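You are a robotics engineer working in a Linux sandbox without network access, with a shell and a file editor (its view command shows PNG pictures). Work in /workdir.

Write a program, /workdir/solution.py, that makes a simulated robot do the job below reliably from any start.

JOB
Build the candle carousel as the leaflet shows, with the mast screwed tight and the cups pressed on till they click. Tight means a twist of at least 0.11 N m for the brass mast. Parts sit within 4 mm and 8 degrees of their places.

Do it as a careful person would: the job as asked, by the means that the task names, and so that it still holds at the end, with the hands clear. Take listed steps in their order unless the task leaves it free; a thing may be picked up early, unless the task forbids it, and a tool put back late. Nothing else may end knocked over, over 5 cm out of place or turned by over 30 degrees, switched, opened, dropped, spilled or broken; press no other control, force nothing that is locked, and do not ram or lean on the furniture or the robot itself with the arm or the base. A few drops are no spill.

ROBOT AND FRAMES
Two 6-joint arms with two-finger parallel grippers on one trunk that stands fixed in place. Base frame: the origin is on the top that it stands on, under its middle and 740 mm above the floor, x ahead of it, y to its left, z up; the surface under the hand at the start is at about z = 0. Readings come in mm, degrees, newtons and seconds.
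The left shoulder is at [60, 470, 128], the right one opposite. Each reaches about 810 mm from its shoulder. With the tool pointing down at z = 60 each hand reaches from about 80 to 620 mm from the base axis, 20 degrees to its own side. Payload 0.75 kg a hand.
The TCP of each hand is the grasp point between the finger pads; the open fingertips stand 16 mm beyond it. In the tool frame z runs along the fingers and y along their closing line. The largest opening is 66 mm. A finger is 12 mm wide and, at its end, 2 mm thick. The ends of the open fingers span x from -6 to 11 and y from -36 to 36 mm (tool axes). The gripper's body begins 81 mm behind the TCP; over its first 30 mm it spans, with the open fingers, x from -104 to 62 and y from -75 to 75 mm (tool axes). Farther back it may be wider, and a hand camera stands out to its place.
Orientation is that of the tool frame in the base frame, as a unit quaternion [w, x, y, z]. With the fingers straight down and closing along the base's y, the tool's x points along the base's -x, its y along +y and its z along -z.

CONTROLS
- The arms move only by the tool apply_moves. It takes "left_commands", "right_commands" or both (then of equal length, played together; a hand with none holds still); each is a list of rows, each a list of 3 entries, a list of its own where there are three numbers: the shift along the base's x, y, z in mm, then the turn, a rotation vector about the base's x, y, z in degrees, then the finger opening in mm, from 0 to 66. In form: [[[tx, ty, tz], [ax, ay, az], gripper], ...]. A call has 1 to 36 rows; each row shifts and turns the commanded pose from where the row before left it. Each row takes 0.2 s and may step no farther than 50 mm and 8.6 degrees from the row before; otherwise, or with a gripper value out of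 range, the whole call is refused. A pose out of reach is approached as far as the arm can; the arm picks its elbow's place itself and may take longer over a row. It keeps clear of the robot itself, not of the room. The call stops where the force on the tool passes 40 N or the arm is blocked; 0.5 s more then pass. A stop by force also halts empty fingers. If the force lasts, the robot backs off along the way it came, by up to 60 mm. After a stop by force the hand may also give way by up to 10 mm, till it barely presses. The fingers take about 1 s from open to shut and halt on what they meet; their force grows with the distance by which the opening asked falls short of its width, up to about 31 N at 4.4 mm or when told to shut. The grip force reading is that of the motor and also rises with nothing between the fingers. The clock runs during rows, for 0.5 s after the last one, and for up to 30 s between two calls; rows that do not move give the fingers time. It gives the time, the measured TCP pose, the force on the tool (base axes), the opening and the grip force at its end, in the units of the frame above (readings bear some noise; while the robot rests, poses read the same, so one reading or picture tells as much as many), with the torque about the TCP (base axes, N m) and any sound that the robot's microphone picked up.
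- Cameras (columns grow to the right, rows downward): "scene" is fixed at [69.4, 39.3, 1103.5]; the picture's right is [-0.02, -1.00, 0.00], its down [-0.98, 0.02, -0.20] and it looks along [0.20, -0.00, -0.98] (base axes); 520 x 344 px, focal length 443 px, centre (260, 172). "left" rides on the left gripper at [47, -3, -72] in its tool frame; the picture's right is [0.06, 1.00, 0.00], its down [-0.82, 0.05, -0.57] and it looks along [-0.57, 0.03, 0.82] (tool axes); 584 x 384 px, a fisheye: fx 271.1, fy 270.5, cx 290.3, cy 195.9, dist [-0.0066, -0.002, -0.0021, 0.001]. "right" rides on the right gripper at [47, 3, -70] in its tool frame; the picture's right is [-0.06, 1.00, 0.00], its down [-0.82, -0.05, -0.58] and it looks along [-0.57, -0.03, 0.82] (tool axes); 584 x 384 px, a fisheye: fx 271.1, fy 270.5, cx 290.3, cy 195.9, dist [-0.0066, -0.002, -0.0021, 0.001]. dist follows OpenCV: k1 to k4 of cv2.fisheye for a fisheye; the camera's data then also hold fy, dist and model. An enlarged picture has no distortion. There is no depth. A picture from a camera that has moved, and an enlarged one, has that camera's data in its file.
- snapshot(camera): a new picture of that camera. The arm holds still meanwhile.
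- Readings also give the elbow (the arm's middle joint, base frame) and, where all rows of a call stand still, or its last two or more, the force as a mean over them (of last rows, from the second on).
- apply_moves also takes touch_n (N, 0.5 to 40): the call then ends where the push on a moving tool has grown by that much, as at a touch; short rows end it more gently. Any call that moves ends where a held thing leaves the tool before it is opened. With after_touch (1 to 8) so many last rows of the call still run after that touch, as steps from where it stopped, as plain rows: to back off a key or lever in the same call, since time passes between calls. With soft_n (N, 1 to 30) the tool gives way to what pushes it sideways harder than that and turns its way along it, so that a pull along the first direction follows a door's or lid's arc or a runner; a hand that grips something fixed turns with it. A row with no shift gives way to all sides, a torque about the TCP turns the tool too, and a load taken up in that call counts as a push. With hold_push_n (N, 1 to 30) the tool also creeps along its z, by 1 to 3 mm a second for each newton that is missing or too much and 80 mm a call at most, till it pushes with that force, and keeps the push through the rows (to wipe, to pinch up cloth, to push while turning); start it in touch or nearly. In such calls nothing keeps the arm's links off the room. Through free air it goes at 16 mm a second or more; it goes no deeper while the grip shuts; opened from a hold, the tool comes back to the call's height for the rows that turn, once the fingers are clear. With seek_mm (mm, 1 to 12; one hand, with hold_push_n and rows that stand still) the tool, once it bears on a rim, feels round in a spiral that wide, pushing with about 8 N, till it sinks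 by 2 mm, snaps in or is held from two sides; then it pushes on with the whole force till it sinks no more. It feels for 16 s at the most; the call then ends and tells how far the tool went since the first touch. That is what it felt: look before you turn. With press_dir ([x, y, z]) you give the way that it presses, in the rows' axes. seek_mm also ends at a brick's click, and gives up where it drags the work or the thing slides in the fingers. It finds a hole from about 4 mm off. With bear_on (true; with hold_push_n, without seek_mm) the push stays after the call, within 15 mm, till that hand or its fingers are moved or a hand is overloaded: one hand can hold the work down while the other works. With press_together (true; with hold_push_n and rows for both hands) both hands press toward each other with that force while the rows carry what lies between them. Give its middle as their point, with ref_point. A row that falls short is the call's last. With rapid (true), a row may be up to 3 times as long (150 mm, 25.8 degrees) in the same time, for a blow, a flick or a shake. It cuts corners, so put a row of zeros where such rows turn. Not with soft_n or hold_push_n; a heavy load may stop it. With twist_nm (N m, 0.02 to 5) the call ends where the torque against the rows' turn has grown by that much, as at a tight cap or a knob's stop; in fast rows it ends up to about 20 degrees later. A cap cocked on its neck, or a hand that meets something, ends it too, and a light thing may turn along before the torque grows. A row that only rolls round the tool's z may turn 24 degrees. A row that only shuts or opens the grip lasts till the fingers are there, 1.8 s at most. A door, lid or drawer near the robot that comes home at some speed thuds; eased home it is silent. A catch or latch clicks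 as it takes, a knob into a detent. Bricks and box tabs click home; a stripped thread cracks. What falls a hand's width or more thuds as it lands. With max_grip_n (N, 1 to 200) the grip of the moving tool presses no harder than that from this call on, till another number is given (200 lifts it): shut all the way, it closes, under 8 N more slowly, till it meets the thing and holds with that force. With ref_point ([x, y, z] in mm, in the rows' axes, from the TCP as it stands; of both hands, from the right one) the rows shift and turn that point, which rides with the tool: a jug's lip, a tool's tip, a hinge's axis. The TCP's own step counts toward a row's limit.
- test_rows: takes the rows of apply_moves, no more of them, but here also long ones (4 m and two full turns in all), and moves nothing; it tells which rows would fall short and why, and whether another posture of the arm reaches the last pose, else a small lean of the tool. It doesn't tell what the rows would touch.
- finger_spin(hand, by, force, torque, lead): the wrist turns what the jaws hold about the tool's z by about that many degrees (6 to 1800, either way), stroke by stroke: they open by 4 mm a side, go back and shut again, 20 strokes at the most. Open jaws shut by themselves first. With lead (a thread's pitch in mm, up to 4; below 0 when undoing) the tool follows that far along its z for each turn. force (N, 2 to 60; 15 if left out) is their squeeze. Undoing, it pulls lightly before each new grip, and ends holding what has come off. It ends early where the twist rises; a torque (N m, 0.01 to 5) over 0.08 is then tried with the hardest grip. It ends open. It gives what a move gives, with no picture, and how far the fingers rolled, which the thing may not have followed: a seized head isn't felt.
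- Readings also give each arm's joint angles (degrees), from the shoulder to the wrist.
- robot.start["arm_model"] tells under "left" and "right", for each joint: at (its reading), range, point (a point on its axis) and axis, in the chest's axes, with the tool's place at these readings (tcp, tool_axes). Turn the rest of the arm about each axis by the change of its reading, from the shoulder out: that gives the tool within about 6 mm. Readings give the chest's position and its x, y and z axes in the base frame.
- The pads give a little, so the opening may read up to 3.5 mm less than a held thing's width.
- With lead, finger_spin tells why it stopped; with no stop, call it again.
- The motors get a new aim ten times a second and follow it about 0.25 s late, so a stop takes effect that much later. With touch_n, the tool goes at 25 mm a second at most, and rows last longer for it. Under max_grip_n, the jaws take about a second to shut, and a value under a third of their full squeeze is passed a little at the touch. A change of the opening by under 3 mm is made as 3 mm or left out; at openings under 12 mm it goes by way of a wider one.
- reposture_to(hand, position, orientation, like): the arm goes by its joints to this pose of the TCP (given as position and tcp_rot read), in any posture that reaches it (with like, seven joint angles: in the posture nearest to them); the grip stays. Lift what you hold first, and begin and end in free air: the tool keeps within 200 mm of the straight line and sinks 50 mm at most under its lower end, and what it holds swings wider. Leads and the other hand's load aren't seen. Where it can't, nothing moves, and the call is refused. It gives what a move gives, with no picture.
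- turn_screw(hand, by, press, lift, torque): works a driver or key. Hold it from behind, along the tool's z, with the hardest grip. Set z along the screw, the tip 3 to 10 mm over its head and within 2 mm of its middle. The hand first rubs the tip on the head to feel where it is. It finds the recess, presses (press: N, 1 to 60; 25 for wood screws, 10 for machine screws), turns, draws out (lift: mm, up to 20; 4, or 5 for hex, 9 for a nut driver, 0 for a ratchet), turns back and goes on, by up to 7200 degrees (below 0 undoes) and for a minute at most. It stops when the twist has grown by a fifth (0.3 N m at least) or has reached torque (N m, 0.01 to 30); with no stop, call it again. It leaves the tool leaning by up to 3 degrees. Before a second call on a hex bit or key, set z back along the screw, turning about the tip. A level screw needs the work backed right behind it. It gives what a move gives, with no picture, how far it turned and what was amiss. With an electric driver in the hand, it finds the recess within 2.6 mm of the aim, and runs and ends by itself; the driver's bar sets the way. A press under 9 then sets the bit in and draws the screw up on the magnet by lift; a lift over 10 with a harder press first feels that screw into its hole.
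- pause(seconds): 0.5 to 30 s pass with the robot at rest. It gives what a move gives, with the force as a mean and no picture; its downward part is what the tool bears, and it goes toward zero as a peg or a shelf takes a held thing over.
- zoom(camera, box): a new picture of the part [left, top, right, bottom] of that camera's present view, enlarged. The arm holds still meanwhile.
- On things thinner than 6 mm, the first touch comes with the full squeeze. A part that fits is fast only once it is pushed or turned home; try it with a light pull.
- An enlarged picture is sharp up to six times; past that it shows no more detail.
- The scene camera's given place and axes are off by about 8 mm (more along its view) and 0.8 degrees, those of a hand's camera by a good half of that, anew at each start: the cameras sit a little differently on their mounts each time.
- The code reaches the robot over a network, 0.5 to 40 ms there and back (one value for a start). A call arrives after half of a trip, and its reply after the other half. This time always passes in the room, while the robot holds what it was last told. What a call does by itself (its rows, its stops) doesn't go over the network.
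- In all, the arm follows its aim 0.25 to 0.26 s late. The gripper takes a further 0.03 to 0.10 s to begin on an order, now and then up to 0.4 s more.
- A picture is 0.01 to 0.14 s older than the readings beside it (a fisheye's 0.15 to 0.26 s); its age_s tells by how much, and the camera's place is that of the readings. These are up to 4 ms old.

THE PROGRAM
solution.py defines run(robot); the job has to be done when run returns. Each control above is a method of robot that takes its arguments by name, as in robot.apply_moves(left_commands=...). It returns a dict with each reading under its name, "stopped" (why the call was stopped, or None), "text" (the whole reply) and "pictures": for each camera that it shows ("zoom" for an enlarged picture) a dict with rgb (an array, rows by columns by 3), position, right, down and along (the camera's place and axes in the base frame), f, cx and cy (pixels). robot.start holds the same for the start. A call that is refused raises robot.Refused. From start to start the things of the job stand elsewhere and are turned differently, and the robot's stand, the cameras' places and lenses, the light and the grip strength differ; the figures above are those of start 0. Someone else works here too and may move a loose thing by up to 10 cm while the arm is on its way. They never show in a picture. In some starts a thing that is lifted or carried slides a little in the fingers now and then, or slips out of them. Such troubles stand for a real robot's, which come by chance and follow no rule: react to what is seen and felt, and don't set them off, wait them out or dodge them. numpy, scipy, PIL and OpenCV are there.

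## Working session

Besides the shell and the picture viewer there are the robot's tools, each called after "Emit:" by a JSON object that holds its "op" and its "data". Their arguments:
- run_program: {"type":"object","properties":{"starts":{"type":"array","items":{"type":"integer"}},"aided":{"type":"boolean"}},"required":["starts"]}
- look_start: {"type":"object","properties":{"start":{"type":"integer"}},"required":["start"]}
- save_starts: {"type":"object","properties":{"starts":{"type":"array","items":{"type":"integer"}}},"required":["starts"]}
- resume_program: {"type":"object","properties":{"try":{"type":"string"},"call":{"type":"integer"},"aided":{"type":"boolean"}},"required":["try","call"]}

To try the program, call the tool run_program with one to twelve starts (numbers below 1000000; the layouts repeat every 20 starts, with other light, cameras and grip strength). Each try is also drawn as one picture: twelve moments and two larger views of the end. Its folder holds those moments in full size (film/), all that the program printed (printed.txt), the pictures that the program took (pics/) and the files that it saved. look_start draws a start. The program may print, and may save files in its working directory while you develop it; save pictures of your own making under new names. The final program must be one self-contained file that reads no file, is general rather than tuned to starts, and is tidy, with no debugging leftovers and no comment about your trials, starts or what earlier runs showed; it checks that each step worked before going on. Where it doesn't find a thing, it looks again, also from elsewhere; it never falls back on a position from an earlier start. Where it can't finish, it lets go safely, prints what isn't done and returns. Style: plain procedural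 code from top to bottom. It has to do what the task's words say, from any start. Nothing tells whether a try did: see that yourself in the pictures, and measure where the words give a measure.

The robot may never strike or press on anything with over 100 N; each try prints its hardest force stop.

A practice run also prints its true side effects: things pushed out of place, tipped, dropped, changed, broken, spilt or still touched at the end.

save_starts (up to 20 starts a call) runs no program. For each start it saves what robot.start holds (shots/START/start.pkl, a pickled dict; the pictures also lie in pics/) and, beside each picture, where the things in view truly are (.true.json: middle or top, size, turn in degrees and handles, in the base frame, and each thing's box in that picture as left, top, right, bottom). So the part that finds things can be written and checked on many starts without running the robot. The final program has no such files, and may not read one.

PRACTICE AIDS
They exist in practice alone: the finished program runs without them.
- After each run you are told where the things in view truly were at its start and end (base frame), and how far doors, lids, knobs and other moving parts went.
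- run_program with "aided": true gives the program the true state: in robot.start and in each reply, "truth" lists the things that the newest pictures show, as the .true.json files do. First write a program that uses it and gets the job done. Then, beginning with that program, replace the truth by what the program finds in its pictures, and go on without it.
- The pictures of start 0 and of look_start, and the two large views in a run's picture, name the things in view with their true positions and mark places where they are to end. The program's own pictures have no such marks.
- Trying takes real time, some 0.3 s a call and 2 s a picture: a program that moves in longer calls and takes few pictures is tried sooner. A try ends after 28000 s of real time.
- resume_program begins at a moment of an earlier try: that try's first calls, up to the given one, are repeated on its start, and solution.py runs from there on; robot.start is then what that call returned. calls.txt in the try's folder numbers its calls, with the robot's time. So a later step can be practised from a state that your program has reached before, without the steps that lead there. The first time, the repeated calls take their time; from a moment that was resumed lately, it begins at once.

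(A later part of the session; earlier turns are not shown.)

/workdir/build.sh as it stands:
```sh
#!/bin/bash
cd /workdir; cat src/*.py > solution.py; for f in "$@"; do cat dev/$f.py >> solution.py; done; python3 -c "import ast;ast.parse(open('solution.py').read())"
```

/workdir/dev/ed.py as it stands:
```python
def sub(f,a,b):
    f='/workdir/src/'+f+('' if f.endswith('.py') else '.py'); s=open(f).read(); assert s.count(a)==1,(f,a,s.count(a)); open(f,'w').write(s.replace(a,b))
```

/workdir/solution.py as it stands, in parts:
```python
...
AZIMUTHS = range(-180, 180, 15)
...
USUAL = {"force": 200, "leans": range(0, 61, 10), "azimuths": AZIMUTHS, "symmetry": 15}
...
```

Emit:
{"op": "run_program", "data": {"starts": [50,51,52,53,54,55,56,57,58,59], "aided": false}}

```text
start 50: the program ran to its end; ended at 751 s after 637 calls; force stops 0; side effects: none; picture: runs/042_start50/film.png
truly, at the start (base frame, mm): chime candle middle [425.0, -90.0, 53.0], turned -90.0 degrees; chime candle middle [425.0, -140.0, 53.0], turned -90.0 degrees; chime candle middle [425.0, -190.0, 53.0], turned -90.0 degrees; brass fan wheel middle [460.0, 363.0, 29.0], turned 94.0 degrees; red star middle [265.0, 300.0, 43.0], turned -90.0 degrees; brass mast middle [295.0, 195.0, 84.0], turned -90.0 degrees; brass candle cup middle [220.0, 30.0, 24.0], turned 176.0 degrees; brass candle cup middle [466.0, -29.0, 24.0], turned 172.0 degrees; brass candle cup middle [203.0, -271.0, 24.0], turned -127.0 degrees; red iron base middle [355.0, 60.0, 21.0], turned -90.0 degrees; green work board middle [445.0, 60.0, 18.0], turned -90.0 degrees; leaflet middle [599.0, 60.0, 142.0], turned -90.0 degrees
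truly, at the end (base frame, mm): chime candle middle [327.0, 102.0, 72.0], turned -101.0 degrees; chime candle middle [309.0, 22.0, 72.0], turned -104.0 degrees; chime candle middle [387.0, 46.0, 72.0], turned -58.0 degrees; brass fan wheel middle [341.0, 57.0, 171.0], turned 80.0 degrees; red star middle [341.0, 56.0, 207.0], turned -103.0 degrees; brass mast middle [341.0, 57.0, 98.0], turned -96.0 degrees; brass candle cup middle [327.0, 102.0, 38.0], turned 118.0 degrees; brass candle cup middle [308.0, 23.0, 38.0], turned 173.0 degrees; brass candle cup middle [386.0, 46.0, 38.0], turned -133.0 degrees; red iron base middle [341.0, 57.0, 21.0], turned -103.0 degrees; soap bar middle [310.0, -685.0, 9.0], turned -2.0 degrees
truly, parts that move: red mailer left inner wall turns from 90 (shut) to 0 (open) degrees: 0 at the start, 0 to 0 on the way, 0 at the end; red mailer left outer wall turns from 90 (shut) to 0 (open) degrees: -0 at the start, -0 to -0 on the way, -0 at the end
The carousel is built.

start 51: the program ran to its end; ended at 851 s after 642 calls; force stops 0; side effects: none; picture: runs/042_start51/film.png
truly, at the start (base frame, mm): chime candle middle [425.0, -140.0, 53.0], turned -90.0 degrees; chime candle middle [425.0, -190.0, 53.0], turned -90.0 degrees; chime candle middle [425.0, -240.0, 53.0], turned -90.0 degrees; brass fan wheel middle [180.0, 143.0, 29.0], turned -173.0 degrees; red star middle [265.0, 250.0, 43.0], turned -90.0 degrees; brass mast middle [295.0, 145.0, 84.0], turned -90.0 degrees; brass candle cup middle [303.0, -340.0, 24.0], turned 24.0 degrees; brass candle cup middle [226.0, -341.0, 24.0], turned 161.0 degrees; brass candle cup middle [170.0, 12.0, 19.0], turned -92.0 degrees; red iron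 base middle [355.0, 10.0, 21.0], turned -90.0 degrees; green work board middle [445.0, 10.0, 18.0], turned -90.0 degrees; leaflet middle [599.0, 10.0, 142.0], turned -90.0 degrees
truly, at the end (base frame, mm): chime candle middle [329.0, -31.0, 72.0], turned -94.0 degrees; chime candle middle [331.0, 51.0, 72.0], turned -164.0 degrees; chime candle middle [400.0, 8.0, 72.0], turned -90.0 degrees; brass fan wheel middle [353.0, 10.0, 171.0], turned 179.0 degrees; red star middle [353.0, 9.0, 207.0], turned -91.0 degrees; brass mast middle [354.0, 10.0, 98.0], turned -86.0 degrees; brass candle cup middle [401.0, 8.0, 38.0], turned 11.0 degrees; brass candle cup middle [329.0, -31.0, 38.0], turned 126.0 degrees; brass candle cup middle [331.0, 51.0, 38.0], turned -2.0 degrees
truly, parts that move: red mailer left inner wall turns from 90 (shut) to 0 (open) degrees: 0 at the start, 0 to 0 on the way, 0 at the end; red mailer left wall top turns from 90 (shut) to 0 (open) degrees: 0 at the start, 0 to 0 on the way, 0 at the end
The carousel is built.

start 52: the program ran to its end; ended at 953 s after 710 calls; force stops 0; side effects: none; picture: runs/042_start52/film.png
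truly, at the start (base frame, mm): chime candle middle [375.0, -140.0, 53.0], turned -90.0 degrees; chime candle middle [375.0, -190.0, 53.0], turned -90.0 degrees; chime candle middle [375.0, -240.0, 53.0], turned -90.0 degrees; brass fan wheel middle [355.0, 245.0, 29.0], turned -90.0 degrees; red star middle [215.0, 250.0, 43.0], turned -90.0 degrees; brass mast middle [245.0, 145.0, 84.0], turned -90.0 degrees; brass candle cup middle [300.0, -194.0, 24.0], turned 49.0 degrees; brass candle cup middle [160.0, -222.0, 24.0], turned -33.0 degrees; brass candle cup middle [185.0, -45.0, 24.0], turned 60.0 degrees; red iron base middle [305.0, 10.0, 21.0], turned -90.0 degrees; green work board middle [395.0, 10.0, 18.0], turned -90.0 degrees; leaflet middle [549.0, 10.0, 142.0], turned -90.0 degrees
truly, at the end (base frame, mm): chime candle middle [282.0, 52.0, 72.0], turned -91.0 degrees; chime candle middle [281.0, -31.0, 72.0], turned -91.0 degrees; chime candle middle [352.0, 11.0, 72.0], turned -76.0 degrees; brass fan wheel middle [305.0, 11.0, 171.0], turned -91.0 degrees; red star middle [305.0, 11.0, 207.0], turned 90.0 degrees; brass mast middle [305.0, 11.0, 98.0], turned -88.0 degrees; brass candle cup middle [281.0, 51.0, 38.0], turned 20.0 degrees; brass candle cup middle [281.0, -30.0, 38.0], turned 16.0 degrees; brass candle cup middle [352.0, 10.0, 38.0], turned 72.0 degrees
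truly, parts that move: red mailer left inner wall turns from 90 (shut) to 0 (open) degrees: 0 at the start, 0 to 0 on the way, 0 at the end
The carousel is built.

start 53: the program ran to its end; ended at 1025 s after 791 calls; force stops 0; side effects: none; picture: runs/042_start53/film.png
truly, at the start (base frame, mm): chime candle middle [375.0, -140.0, 53.0], turned -90.0 degrees; chime candle middle [375.0, -190.0, 53.0], turned -90.0 degrees; chime candle middle [375.0, -240.0, 53.0], turned -90.0 degrees; brass fan wheel middle [305.0, 324.0, 29.0], turned 2.0 degrees; red star middle [215.0, 250.0, 43.0], turned -90.0 degrees; brass mast middle [245.0, 145.0, 84.0], turned -90.0 degrees; brass candle cup middle [148.0, -274.0, 24.0], turned 144.0 degrees; brass candle cup middle [213.0, -333.0, 24.0], turned 84.0 degrees; brass candle cup middle [209.0, -200.0, 24.0], turned -117.0 degrees; red iron base middle [305.0, 10.0, 21.0], turned -90.0 degrees; green work board middle [395.0, 10.0, 18.0], turned -90.0 degrees; leaflet middle [549.0, 10.0, 142.0], turned -90.0 degrees
truly, at the end (base frame, mm): chime candle middle [281.0, 51.0, 72.0], turned -81.0 degrees; chime candle middle [281.0, -31.0, 72.0], turned -91.0 degrees; chime candle middle [352.0, 11.0, 72.0], turned -88.0 degrees; brass fan wheel middle [305.0, 10.0, 171.0], turned 1.0 degrees; red star middle [305.0, 10.0, 207.0], turned 91.0 degrees; brass mast middle [305.0, 10.0, 98.0], turned -81.0 degrees; brass candle cup middle [281.0, -30.0, 38.0], turned -160.0 degrees; brass candle cup middle [352.0, 10.0, 38.0], turned 97.0 degrees; brass candle cup middle [281.0, 51.0, 38.0], turned -123.0 degrees
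truly, parts that move: red mailer left inner wall turns from 90 (shut) to 0 (open) degrees: 0 at the start, 0 to 0 on the way, 0 at the end
The carousel is built.

start 54: the program ran to its end; ended at 786 s after 638 calls; force stops 0; side effects: none; picture: runs/042_start54/film.png
truly, at the start (base frame, mm): chime candle middle [425.0, -90.0, 53.0], turned -90.0 degrees; chime candle middle [425.0, -140.0, 53.0], turned -90.0 degrees; chime candle middle [425.0, -190.0, 53.0], turned -90.0 degrees; brass fan wheel middle [458.0, 361.0, 29.0], turned -165.0 degrees; red star middle [265.0, 300.0, 43.0], turned -90.0 degrees; brass mast middle [295.0, 195.0, 84.0], turned -90.0 degrees; brass candle cup middle [323.0, -288.0, 24.0], turned -144.0 degrees; brass candle cup middle [382.0, -99.0, 24.0], turned -106.0 degrees; brass candle cup middle [170.0, -78.0, 19.0], turned -42.0 degrees; red iron base middle [355.0, 60.0, 21.0], turned -90.0 degrees; green work board middle [445.0, 60.0, 18.0], turned -90.0 degrees; leaflet middle [599.0, 60.0, 142.0], turned -90.0 degrees
truly, at the end (base frame, mm): chime candle middle [330.0, 100.0, 72.0], turned -127.0 degrees; chime candle middle [398.0, 56.0, 72.0], turned 173.0 degrees; chime candle middle [325.0, 18.0, 72.0], turned -97.0 degrees; brass fan wheel middle [351.0, 58.0, 171.0], turned 177.0 degrees; red star middle [351.0, 58.0, 207.0], turned -95.0 degrees; brass mast middle [351.0, 58.0, 98.0], turned -85.0 degrees; brass candle cup middle [325.0, 19.0, 38.0], turned -144.0 degrees; brass candle cup middle [329.0, 100.0, 38.0], turned -96.0 degrees; brass candle cup middle [398.0, 56.0, 38.0], turned -12.0 degrees; red iron base middle [351.0, 58.0, 21.0], turned -93.0 degrees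; soap bar middle [310.0, -685.0, 9.0], turned -2.0 degrees
truly, parts that move: red mailer left inner wall turns from 90 (shut) to 0 (open) degrees: 0 at the start, 0 to 0 on the way, 0 at the end; red mailer left back ear turns from 90 (shut) to 0 (open) degrees: 0 at the start, 0 to 0 on the way, 0 at the end; red mailer left outer wall turns from 90 (shut) to 0 (open) degrees: -0 at the start, -0 to -0 on the way, -0 at the end
The carousel is built.

start 55: the program ran to its end; ended at 770 s after 579 calls; force stops 0; side effects: none; picture: runs/042_start55/film.png
truly, at the start (base frame, mm): chime candle middle [375.0, -140.0, 53.0], turned -90.0 degrees; chime candle middle [375.0, -190.0, 53.0], turned -90.0 degrees; chime candle middle [375.0, -240.0, 53.0], turned -90.0 degrees; brass fan wheel middle [314.0, 299.0, 29.0], turned 18.0 degrees; red star middle [215.0, 250.0, 43.0], turned -90.0 degrees; brass mast middle [245.0, 145.0, 84.0], turned -90.0 degrees; brass candle cup middle [362.0, 153.0, 24.0], turned -134.0 degrees; brass candle cup middle [307.0, -218.0, 24.0], turned -31.0 degrees; brass candle cup middle [118.0, -141.0, 15.0], turned -11.0 degrees; red iron base middle [305.0, 10.0, 21.0], turned -90.0 degrees; green work board middle [395.0, 10.0, 18.0], turned -90.0 degrees; leaflet middle [549.0, 10.0, 142.0], turned -90.0 degrees
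truly, at the end (base frame, mm): chime candle middle [281.0, 51.0, 72.0], turned -74.0 degrees; chime candle middle [281.0, -30.0, 72.0], turned -90.0 degrees; chime candle middle [351.0, 10.0, 72.0], turned -74.0 degrees; brass fan wheel middle [305.0, 10.0, 171.0], turned -2.0 degrees; red star middle [305.0, 10.0, 207.0], turned 89.0 degrees; brass mast middle [305.0, 10.0, 98.0], turned -83.0 degrees; brass candle cup middle [281.0, 51.0, 38.0], turned -122.0 degrees; brass candle cup middle [352.0, 10.0, 38.0], turned 102.0 degrees; brass candle cup middle [281.0, -30.0, 38.0], turned -76.0 degrees
The carousel is built.

start 56: the program ran to its end; ended at 811 s after 664 calls; force stops 0; side effects: none; picture: runs/042_start56/film.png
truly, at the start (base frame, mm): chime candle middle [375.0, -140.0, 53.0], turned -90.0 degrees; chime candle middle [375.0, -190.0, 53.0], turned -90.0 degrees; chime candle middle [375.0, -240.0, 53.0], turned -90.0 degrees; brass fan wheel middle [317.0, 344.0, 29.0], turned 4.0 degrees; red star middle [215.0, 250.0, 43.0], turned -90.0 degrees; brass mast middle [245.0, 145.0, 84.0], turned -90.0 degrees; brass candle cup middle [143.0, -241.0, 24.0], turned -170.0 degrees; brass candle cup middle [347.0, 127.0, 24.0], turned 36.0 degrees; brass candle cup middle [183.0, 1.0, 24.0], turned -140.0 degrees; red iron base middle [305.0, 10.0, 21.0], turned -90.0 degrees; green work board middle [395.0, 10.0, 18.0], turned -90.0 degrees; leaflet middle [549.0, 10.0, 142.0], turned -90.0 degrees
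truly, at the end (base frame, mm): chime candle middle [281.0, 52.0, 72.0], turned -60.0 degrees; chime candle middle [278.0, -29.0, 72.0], turned -94.0 degrees; chime candle middle [350.0, 10.0, 72.0], turned -75.0 degrees; brass fan wheel middle [303.0, 11.0, 171.0], turned -3.0 degrees; red star middle [303.0, 11.0, 207.0], turned 89.0 degrees; brass mast middle [303.0, 11.0, 98.0], turned -84.0 degrees; brass candle cup middle [280.0, 52.0, 38.0], turned -162.0 degrees; brass candle cup middle [350.0, 9.0, 38.0], turned 18.0 degrees; brass candle cup middle [278.0, -29.0, 38.0], turned -154.0 degrees
The carousel is built.

start 57: the program ran to its end; ended at 893 s after 736 calls; force stops 0; side effects: none; picture: runs/042_start57/film.png
truly, at the start (base frame, mm): chime candle middle [375.0, -140.0, 53.0], turned -90.0 degrees; chime candle middle [375.0, -190.0, 53.0], turned -90.0 degrees; chime candle middle [375.0, -240.0, 53.0], turned -90.0 degrees; brass fan wheel middle [363.0, 343.0, 29.0], turned 30.0 degrees; red star middle [215.0, 250.0, 43.0], turned -90.0 degrees; brass mast middle [245.0, 145.0, 84.0], turned -90.0 degrees; brass candle cup middle [356.0, 142.0, 24.0], turned 60.0 degrees; brass candle cup middle [300.0, -222.0, 24.0], turned -43.0 degrees; brass candle cup middle [274.0, -290.0, 24.0], turned -156.0 degrees; red iron base middle [305.0, 10.0, 21.0], turned -90.0 degrees; green work board middle [395.0, 10.0, 18.0], turned -90.0 degrees; leaflet middle [549.0, 10.0, 142.0], turned -90.0 degrees
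truly, at the end (base frame, mm): chime candle middle [281.0, 51.0, 72.0], turned -92.0 degrees; chime candle middle [279.0, -31.0, 72.0], turned -94.0 degrees; chime candle middle [350.0, 9.0, 72.0], turned -76.0 degrees; brass fan wheel middle [303.0, 10.0, 171.0], turned 0.0 degrees; red star middle [303.0, 10.0, 207.0], turned 88.0 degrees; brass mast middle [303.0, 10.0, 98.0], turned -88.0 degrees; brass candle cup middle [280.0, 51.0, 38.0], turned 51.0 degrees; brass candle cup middle [279.0, -30.0, 38.0], turned -6.0 degrees; brass candle cup middle [350.0, 9.0, 38.0], turned -158.0 degrees
The carousel is built.

start 58: the program ran to its end; ended at 695 s after 553 calls; force stops 0; side effects: none; picture: runs/042_start58/film.png
truly, at the start (base frame, mm): chime candle middle [425.0, -90.0, 53.0], turned -90.0 degrees; chime candle middle [425.0, -140.0, 53.0], turned -90.0 degrees; chime candle middle [425.0, -190.0, 53.0], turned -90.0 degrees; brass fan wheel middle [361.0, 345.0, 29.0], turned 8.0 degrees; red star middle [265.0, 300.0, 43.0], turned -90.0 degrees; brass mast middle [295.0, 195.0, 84.0], turned -90.0 degrees; brass candle cup middle [200.0, 227.0, 24.0], turned 67.0 degrees; brass candle cup middle [360.0, -85.0, 24.0], turned 155.0 degrees; brass candle cup middle [365.0, -211.0, 24.0], turned 150.0 degrees; red iron base middle [355.0, 60.0, 21.0], turned -90.0 degrees; green work board middle [445.0, 60.0, 18.0], turned -90.0 degrees; leaflet middle [599.0, 60.0, 142.0], turned -90.0 degrees
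truly, at the end (base frame, mm): chime candle middle [330.0, 101.0, 72.0], turned -138.0 degrees; chime candle middle [399.0, 58.0, 72.0], turned 174.0 degrees; chime candle middle [327.0, 19.0, 72.0], turned -94.0 degrees; brass fan wheel middle [352.0, 59.0, 171.0], turned -2.0 degrees; red star middle [352.0, 59.0, 207.0], turned -92.0 degrees; brass mast middle [352.0, 59.0, 98.0], turned -88.0 degrees; brass candle cup middle [330.0, 101.0, 38.0], turned -40.0 degrees; brass candle cup middle [399.0, 57.0, 38.0], turned 34.0 degrees; brass candle cup middle [327.0, 20.0, 38.0], turned 177.0 degrees; red iron base middle [352.0, 59.0, 21.0], turned -92.0 degrees; soap bar middle [310.0, -685.0, 9.0], turned -2.0 degrees
truly, parts that move: red mailer left inner wall turns from 90 (shut) to 0 (open) degrees: 0 at the start, 0 to 0 on the way, 0 at the end
The carousel is built.

start 59: the program ran to its end; ended at 726 s after 572 calls; force stops 0; side effects: none; picture: runs/042_start59/film.png
truly, at the start (base frame, mm): chime candle middle [425.0, -190.0, 53.0], turned -90.0 degrees; chime candle middle [425.0, -240.0, 53.0], turned -90.0 degrees; chime candle middle [425.0, -290.0, 53.0], turned -90.0 degrees; brass fan wheel middle [423.0, 265.0, 29.0], turned -18.0 degrees; red star middle [265.0, 200.0, 43.0], turned -90.0 degrees; brass mast middle [295.0, 95.0, 84.0], turned -90.0 degrees; brass candle cup middle [241.0, 93.0, 24.0], turned 153.0 degrees; brass candle cup middle [237.0, -222.0, 24.0], turned -29.0 degrees; brass candle cup middle [175.0, -68.0, 20.0], turned 20.0 degrees; red iron base middle [355.0, -40.0, 21.0], turned -90.0 degrees; green work board middle [445.0, -40.0, 18.0], turned -90.0 degrees; leaflet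 middle [599.0, -40.0, 142.0], turned -90.0 degrees
truly, at the end (base frame, mm): chime candle middle [331.0, 0.0, 72.0], turned -59.0 degrees; chime candle middle [331.0, -81.0, 72.0], turned -88.0 degrees; chime candle middle [402.0, -41.0, 72.0], turned -73.0 degrees; brass fan wheel middle [354.0, -41.0, 171.0], turned -89.0 degrees; red star middle [354.0, -41.0, 207.0], turned -90.0 degrees; brass mast middle [354.0, -41.0, 98.0], turned -96.0 degrees; brass candle cup middle [331.0, -81.0, 38.0], turned -174.0 degrees; brass candle cup middle [401.0, -41.0, 38.0], turned -30.0 degrees; brass candle cup middle [331.0, 0.0, 38.0], turned 109.0 degrees; red iron base middle [354.0, -41.0, 21.0], turned -90.0 degrees
The carousel is built.
```

```bash
cd /workdir && python3 dev/sum.py 42 | grep -v LOST | uniq
```

```text
== 042_start50 The carousel is built. 637 end: real 1264 clock 750.6
    confirm T
   222 sight #53 base 0.88 d[-13.7 -3.8 -0.2] tilt 0.0 at [342.2 56.4 8.7]
   237 > insert (right base [47.1 0. 14.2]  hovers 2 
   327 > insert (left base [-23.6 -40.8 14. hovers 3 
   434 sight #110 cup 2 0.17 d[-13.4 2.8 0.2] tilt 0.0 at [375. 48.7 24.1]
   582 < sits False
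== 042_start51 The carousel is built. 642 end: real 1466 clock 851.0
    confirm T
   595 < sits False
== 042_start52 The carousel is built. 710 end: real 1460 clock 953.3
    confirm TT
   129 sight_load #44 0.76 d[ 0.6 1. -26.2] turn 0.5 tilt 0.5 open 18.2
   249 > insert (right base [47.1 0. 14.2]  hovers 3 
   310 sight #73 cup 3 0.17 d[ 1.3 -2.5 0.4] tilt 3.7 at [ 309.6 -196.7 9.2]
   311 > find_again (cup 3)
    confirm FT
   363 < pick False
   376 sight_load #92 0.84 d[ 5.2 -1. -0.5] turn 0.2 tilt 0.6 open 17.2
   377 !! apply_moves ['stopped in row 5 (right hand): the held thing left the tool']
   377 < pick False
   379 > find_again (cup 2)
    confirm T
   435 !! apply_moves ['stopped in row 5 (right hand): the held thing left the tool']
   435 < pick False
   437 > find_again (cup 3)
    confirm T
   459 sight_load #113 0.79 d[ 7.8 1.7 -0.9] turn 0.2 tilt 0.3 open 16.9
   461 > insert (right base [-23.5 40.8 14. hovers 2 
   522 sight #129 cup 3 0.29 d[ 1.9 -11. 0.1] tilt 0.0 at [292.1 40.3 22.4]
   559 > insert (right cup 1 [ 0. 0. 11.] 1 hovers 2 
== 042_start53 The carousel is built. 791 end: real 1531 clock 1025.1
    confirm T
   284 !! apply_moves ['stopped in row 1 (right hand): the held thing left the tool']
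   284 travel FAILED right [ 360.9 0.8 87.5 -136.6 57. 63.7]
   283 > insert (right base [47.1 0. 14.2]  hovers 0 FAILED
   286 > find_again (cup 2)
    confirm T
   335 sight #83 cup 3 0.18 d[9.5 8.3 1.3] tilt 8.0 at [ 158.8 -268.8 9.7]
   336 > find_again (cup 3)
    confirm FT
   388 < pick False
   451 sight #116 cup 1 0.00 d[0. 0. 0.] tilt 0.0 at [283.7 48.4 23.8]
   554 !! apply_moves ['stopped in row 5 (left hand): the held thing left the tool']
   554 < pick False
   556 > find_again (fan)
    confirm T
   575 !! apply_moves ['stopped in row 5 (left hand): the held thing left the tool']
   575 < pick False
   577 > find_again (fan)
    confirm T
   697 < sits False
== 042_start54 The carousel is built. 638 end: real 1298 clock 785.6
    confirm TT
   318 > insert (right base [-23.5 40.8 14. hovers 3 
   563 < sits False
== 042_start55 The carousel is built. 579 end: real 1316 clock 769.9
    confirm TTT
   231 > insert (right base [47.1 0. 14.2]  hovers 2 
   317 > insert (right base [-23.6 -40.8 14 hovers 2 
   375 sight #101 cup 1 0.00 d[0. 0. 0.] tilt 0.0 at [280.9 54. 24.7]
   380 sight #104 cup 1 0.23 d[ 1.9 -4.3 0.9] tilt 0.0 at [285.1 48.2 25.7]
== 042_start56 The carousel is built. 664 end: real 1340 clock 810.8
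    confirm T
   329 < pick False
   331 > find_again (cup 1)
    confirm T
   576 < sits False
== 042_start57 The carousel is built. 736 end: real 1427 clock 893.4
    confirm TT
   387 sight #95 cup 1 0.29 d[-0.8 0.6 -0. ] tilt 0.0 at [281.1 50.4 23.8]
   509 !! apply_moves ['stopped in row 1 (left hand): the held thing left the tool']
   509 travel FAILED left [303.3 9.9 237.3 102.4 127.1 -17.8]
   508 > insert (left mast [ 0. 0. 128.] 0) hovers 0 FAILED
   511 > find_again (fan)
    confirm T
   532 !! apply_moves ['stopped in row 6 (left hand): the held thing left the tool']
   532 travel FAILED left [303.2 10.7 237.4 102. 127.8 -18.5]
   531 > insert (left mast [ 0. 0. 128.] 0) hovers 0 FAILED
   534 > find_again (fan)
    confirm T
   622 < sits False
   678 < sits False
== 042_start58 The carousel is built. 553 end: real 1168 clock 694.9
    confirm TT
== 042_start59 The carousel is built. 572 end: real 1243 clock 726.3
    confirm T
   121 > set_down (left [230.6 -38.4 9. 0. 0. 0. ])
```

View /workdir/runs/042_start50/film.png

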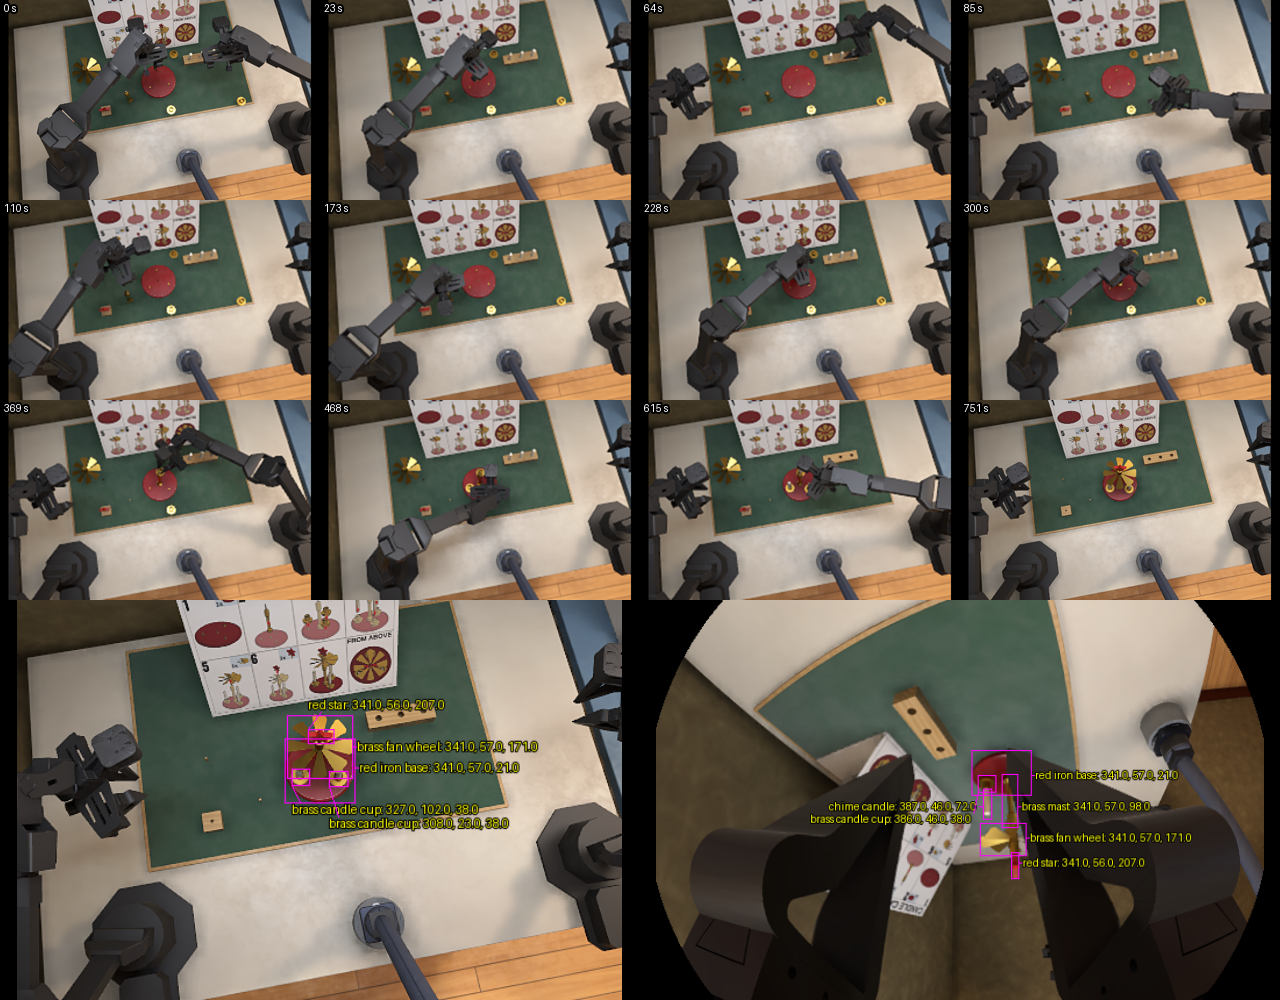

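```bash
cd /workdir && awk '/> mount \(mast/,/< mount/' runs/042_start50/log.txt | cut -c1-190
```

```text
 104 > mount (mast base [ 0.   0.  14.4])
 104   > fetch (mast [356.4  59.3  23.2   0.    0.    0. ] base)
 104     > pick (left mast 0 -180)
 107         sight #38 mast 0.81 d[-0.5  0.2  0.5] tilt 0.3 at [295.6 194.7   9.3]  
 115         sight #39 mast 0.85 d[-0.1  0.2 -0.3] tilt 0.6 at [295.5 194.9   9. ]  
 118         sight_load #40 0.83 d[-0.7 -0.3 -0. ] turn 0.2 tilt 0.4 open 18.2  
 120         sight_load #41 0.86 d[ 0.6 -0.6 -0. ] turn 0.5 tilt 0.7 open 18.2  
 120     < pick True
 120   < fetch (left 0)
 120   > insert (left base [ 0.   0.  14.4] 0)
 123       sight_load #42 0.87 d[0.1 0.  0. ] turn 0.0 tilt 0.2 open 18.2  
 124       sight #43 base 0.87 d[-0.4  0.6 -0.1] tilt 0.1 at [356.   59.9   8.7]  
 127       sight_load #44 0.86 d[ 0.1 -0.   0.1] turn 0.0 tilt 0.2 open 18.2  
 128       sight #45 base 0.88 d[-0.1  0.2  0.2] tilt 0.0 at [355.9  60.1   8.9]  
 129       hover at [-0.1  0.  10.8] tilt [ 0.2 -0.3] calls 1
 130       above at [-0.3 -0.7  5.1] tilt [ 0.2 -0.1]
 131       sight_load #46 0.86 d[0.  0.  0.1] turn 0.0 tilt 0.2 open 18.2  
 131       above at [-0.3 -0.7  5.1] tilt [ 0.2 -0.1]
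 131   < insert [355.9  60.1  23.3   0.    0.    0. ]
 131   > screw_tight (left)
 132       push F10 at [-0.9 -0.3  4. ] tilt [ 0.2 -0.2] [1.9, -4.3, 8.3]
 133       roll j5 150 twist 0.043 open 18.2 tcp [355.8  59.8 127.4]  
 134       push F0 at [-1.2 -0.4  3.9] tilt [0.4 0.1] [7.3, -8.4, 5.7]
 136       roll j5 -150 twist 0.022 open 34.1 tcp [355.9  59.8 127.2]  
 137       sight #47 mast 0.85 d[2.  1.1 1.7] tilt 0.4 at [356.7  60.9  27. ]  
 145       push F7 at [-0.8  1.5  3.8] tilt [0.6 0.4] [-2.2, 3.0, -0.4]
 146       roll j5 150 twist 0.046 open 18.5 tcp [349.9  59.2 126.7]  
 147       push F0 at [-7.   1.1  2.8] tilt [ 0.5 -0.9] [-2.1, 3.7, -0.2]
 149       roll j5 -150 twist 0.030 open 33.5 tcp [349.3  59.3 126.7]  
 150       sight #48 mast 0.86 d[ 3.5 -2.   1.2] tilt 0.4 at [352.3  59.2  26.5]  
 158       push F7 at [-4.7  0.8  4.3] tilt [ 0.1 -0.4] [1.5, -2.9, 1.1]
 159       roll j5 150 twist 0.054 open 18.5 tcp [339.8  57.4 125.5]  
 160       push F0 at [-16.4   1.2   3.3] tilt [ 0.6 -2.3] [-0.6, 1.5, 0.6]
 162       roll j5 -150 twist 0.015 open 33.5 tcp [339.4  57.9 126.8]  
 163       sight #49 mast 0.85 d[ 2.5 -3.7  0.2] tilt 0.3 at [342.   57.6  25.5]  
 171       push F7 at [-14.   -2.8   2.4] tilt [0. 0.] [1.9, -1.5, 5.6]
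 172       roll j5 150 twist 0.002 open 18.5 tcp [341.3  56.5 125. ]  
 173       push F0 at [-12.3   0.4   1.8] tilt [-1.3 -2.3] [-1.7, 4.1, 0.3]
 175       roll j5 -150 twist -0.002 open 33.5 tcp [342.7  55.2 125.7]  
 176       sight #50 mast 0.84 d[-1.4 -2.9 -0.7] tilt 0.5 at [342.3  57.6  24.7]  
 184       push F7 at [-14.1  -5.5   0.9] tilt [-0.   0.5] [0.8, -1.4, 5.9]
 185       roll j5 150 twist 0.051 open 18.5 tcp [342.9  56.1 123.8]  
 186       push F0 at [-11.   -0.9  -0.2] tilt [-1.4 -1.9] [-4.6, 6.0, 0.2]
 188       roll j5 -150 twist -0.018 open 33.5 tcp [343.5  54.5 123.6]  
 189       sight #51 mast 0.86 d[-3.  -1.8 -1.6] tilt 0.3 at [341.9  57.5  23.8]  
 197       push F7 at [-13.6  -3.3   0.8] tilt [-0.1  0.1] [1.1, -2.2, 5.4]
 198     !! apply_moves ['stopped in row 21 (left hand): the torque grew by the amount asked; the commanded pose is now the measured one']
 198       roll j5 81 twist -0.121 open 18.7 tcp [341.6  56.1 123.1]  
 199       push F0 at [-15.2   3.5   0.3] tilt [ 0.5 -4.3] [4.1, -5.5, 1.6]
 202       roll j5 -150 twist -0.018 open 33.5 tcp [341.7  54.7 127.1]  
 203       sight #52 mast 0.84 d[ 1.5 -5.8 -1.9] tilt 0.3 at [342.2  57.8  23.4]  
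 212       push F10 at [-13.5  -2.4  -2.9] tilt [-0.1  0.2] [3.9, -7.1, 15.1]
 213       roll j5 -146 twist 0.209 open 18.2 tcp [342.1  57.5 121.2]  
 214       roll j5 -143 twist 0.217 open 18.2 tcp [342.1  57.5 121.2]  
 214   < screw_tight True
 215     push F0 at [-13.5  -2.9  -2.9] tilt [0.  0.5] [4.1, -6.6, 8.7]
 215   > let_go (left)
 217   < let_go None
 217   > sits (left mast base [ 0.   0.  14.4] 0)
 218     > inspect (base 25 (20 20 0.50 0.10 0.10 40))
 222         sight #53 base 0.88 d[-13.7  -3.8  -0.2] tilt 0.0 at [342.2  56.4   8.7]  
 222     < inspect ([342.2  56.4   8.7   0.   -0.  -12.8] 0.88)
 223       sight #54 mast 0.89 d[-0.5 -0.2 -0.6] tilt 0.4 at [341.7  56.2  22.5]  
 223   < sits True
 223 < mount True
```

```bash
cd /workdir && for s in 50 51 52 53 54 55 56 57 58 59; do echo "== $s: $(awk '/> screw_tight/,/< screw_tight/' runs/042_start$s/log.txt | grep -o 'j5 [-0-9]* twist [-0-9.]*' | awk '{printf "%s:%s ",$2,$4}')"; done
```

```text
== 50: 150:0.043 -150:0.022 150:0.046 -150:0.030 150:0.054 -150:0.015 150:0.002 -150:-0.002 150:0.051 -150:-0.018 81:-0.121 -150:-0.018 -146:0.209 -143:0.217 
== 51: 150:0.078 -150:0.016 150:0.028 -150:0.021 150:0.045 -150:-0.014 150:0.037 -150:-0.003 150:0.009 -150:0.005 67:-0.144 -150:-0.004 -147:0.215 -144:0.265 
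== 52: 150:0.027 -150:-0.021 150:0.020 -150:-0.040 150:0.003 -150:-0.006 150:0.039 -150:0.006 150:0.031 -150:-0.046 52:-0.094 -150:-0.029 -147:0.127 -144:0.149 -141:0.179 -138:0.201 -135:0.168 -132:0.190 -129:0.177 -126:0.251 -123:0.249 
== 53: 150:0.074 -150:-0.036 150:0.032 -150:-0.017 150:0.083 -150:0.002 150:0.033 -150:0.004 150:0.067 -150:-0.003 54:-0.096 -150:0.008 -146:0.172 -143:0.148 -140:0.191 -137:0.214 
== 54: 150:0.048 -150:0.000 150:0.021 -150:0.016 150:0.025 -150:0.035 150:0.020 -150:0.014 150:0.006 -150:-0.029 66:-0.087 -150:0.023 -147:0.166 -144:0.186 -141:0.206 
== 55: 150:0.030 -150:-0.011 150:0.048 -150:0.041 150:0.111 -150:-0.008 150:0.022 -150:-0.018 150:0.025 -150:0.002 61:-0.095 -150:-0.035 -147:0.150 -144:0.210 -141:0.199 
== 56: 150:0.076 -150:-0.040 150:0.014 -150:-0.005 150:0.028 -150:-0.016 150:0.009 -150:0.035 150:0.010 -150:0.009 79:-0.080 -150:0.002 -147:0.114 -144:0.171 -141:0.147 -138:0.115 -135:0.155 -132:0.217 -129:0.264 
== 57: 150:0.055 -150:-0.010 150:0.059 -150:-0.013 150:0.004 -150:-0.023 150:0.038 -150:-0.017 150:0.050 -150:-0.005 57:-0.096 -150:0.002 -147:0.156 -144:0.153 -141:0.143 -138:0.177 -135:0.194 -132:0.141 -129:0.207 -126:0.216 
== 58: 150:0.079 -150:-0.006 150:0.039 -150:-0.023 150:0.014 -150:0.005 150:-0.005 -150:0.012 150:0.054 -150:-0.001 73:-0.077 -150:-0.016 -147:0.164 -144:0.196 -141:0.156 -138:0.236 -135:0.217 
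== 59: 150:0.047 -150:0.011 150:0.004 -150:0.035 150:0.038 -150:-0.031 150:0.044 -150:0.045 125:-0.067 -150:-0.023 -147:0.145 -144:0.185 -141:0.196 
```

```bash
cd /workdir/dev && python3 - <<'E'
from ed import sub
sub('45_search','''# for a part on its side: its middle's distance from the foot, the turn that is easily mistaken, and its middle's height at each tilt
LYING = {"mast": (75, 180, {90: 10.3}), "cup": (15, 360, {68: 20.3, 118: 14.8}), "candle": (38, 180, {90: 6.4}), "star": (36, 72, {90: 4.85})}
''','''# for a part on its side: its middle's distance from the foot, the turn that is easily mistaken, and its middle's height at each tilt
LYING = {"mast": (75, 180, {90: 10.3}), "cup": (15, 360, {68: 20.3, 118: 14.8}),
         "candle": (38, 180, {90: 6.4}), "star": (36, 72, {90: 4.85})}
''')
sub('50_handle','''         "fan": dict(USUAL, height=23.5, pinch=(2, 0, 12), open=40, width=18.0, lean=20, symmetry=45, azimuths=[a for a in AZIMUTHS if a % 45]),
''','''         "fan": dict(USUAL, height=23.5, pinch=(2, 0, 12), open=40, width=18.0, lean=20, symmetry=45,
                     azimuths=[a for a in AZIMUTHS if a % 45]),
''')
E
cd .. && ./build.sh && wc solution.py && grep -n "#" solution.py | grep -v "^[0-9]*:# -----" | cut -c1-170; grep -n "open(\|import \|print(" solution.py; tail -20 solution.py; cp solution.py solution_043.py
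```

```text
 1709 10388 80533 solution.py
16:RUN = {}        # the robot and its newest readings
17:ARM = {}        # for each hand: calibration, commanded pose, load
18:THINGS = {}     # for each thing found: its kind and pose
151:DEAD_BAND = np.array([0.11, 0.65, 0.27, 0.13, 0.16, 0.09])  # half the play that friction gives each joint
152:STIFFNESS = np.array([1.3, 5.5, 7.0, 1.2, 1.3, 0.15])       # N m for each degree that a joint lags
153:NIMBLE = np.array([0.1, 0.05, 0.15, 0.6, 0.6, 0.6])         # how readily each joint is used for small corrections
832:# for a part on its side: its middle's distance from the foot, the turn that is easily mistaken, and its middle's height at each tilt
836:SURE = 1.3  # a find that scores less gets a close look
1141:# height: of the grip on the part; pinch: that point in the tool frame; open: the opening beforehand; lean: the one preferred;
1142:# symmetry: the part may be turned by multiples of this at its seat
1227:# what each kind of part goes onto, and how high over that thing's foot its own foot then is
1433:# how high over its seat a part first touches, and below which height it is surely in
1436:HUB_PLAY = 2.6  # how far the fan wheel tilts freely on the needle; more than that shoves its hub off centre
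5:import itertools
7:import cv2
8:import numpy as np
9:from scipy.ndimage import gaussian_filter1d, maximum_filter1d
10:from scipy.optimize import least_squares
11:from scipy.spatial.transform import Rotation
1688:        print("The base was not found.")
1704:        print("A call was refused:", refusal)
1709:    print("Not done. These parts are not fast in their places: " + ", ".join(undone) if undone else "The carousel is built.")
    survey(False)
    for kind, (onto, height) in ONTO.items():
        points = [at + height * UP for at in (PEGS if kind == "cup" else [np.zeros(3)])]
        for parent, point in hardest_first(kind, list(itertools.product(named(onto), points))):
            if not mount(kind, parent, point):
                return


def run(robot):
    RUN.update(robot=robot, read=robot.start, shoved=np.zeros(2))
    keep_over_missing()
    try:
        build()
    except robot.Refused as refusal:
        print("A call was refused:", refusal)
    for hand in HANDS:
        free_hand(hand)
        park(hand)
    undone = [name for name in INVENTORY if name.split()[0] in ONTO and not THINGS.get(name, {}).get("built")]
    print("Not done. These parts are not fast in their places: " + ", ".join(undone) if undone else "The carousel is built.")
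```

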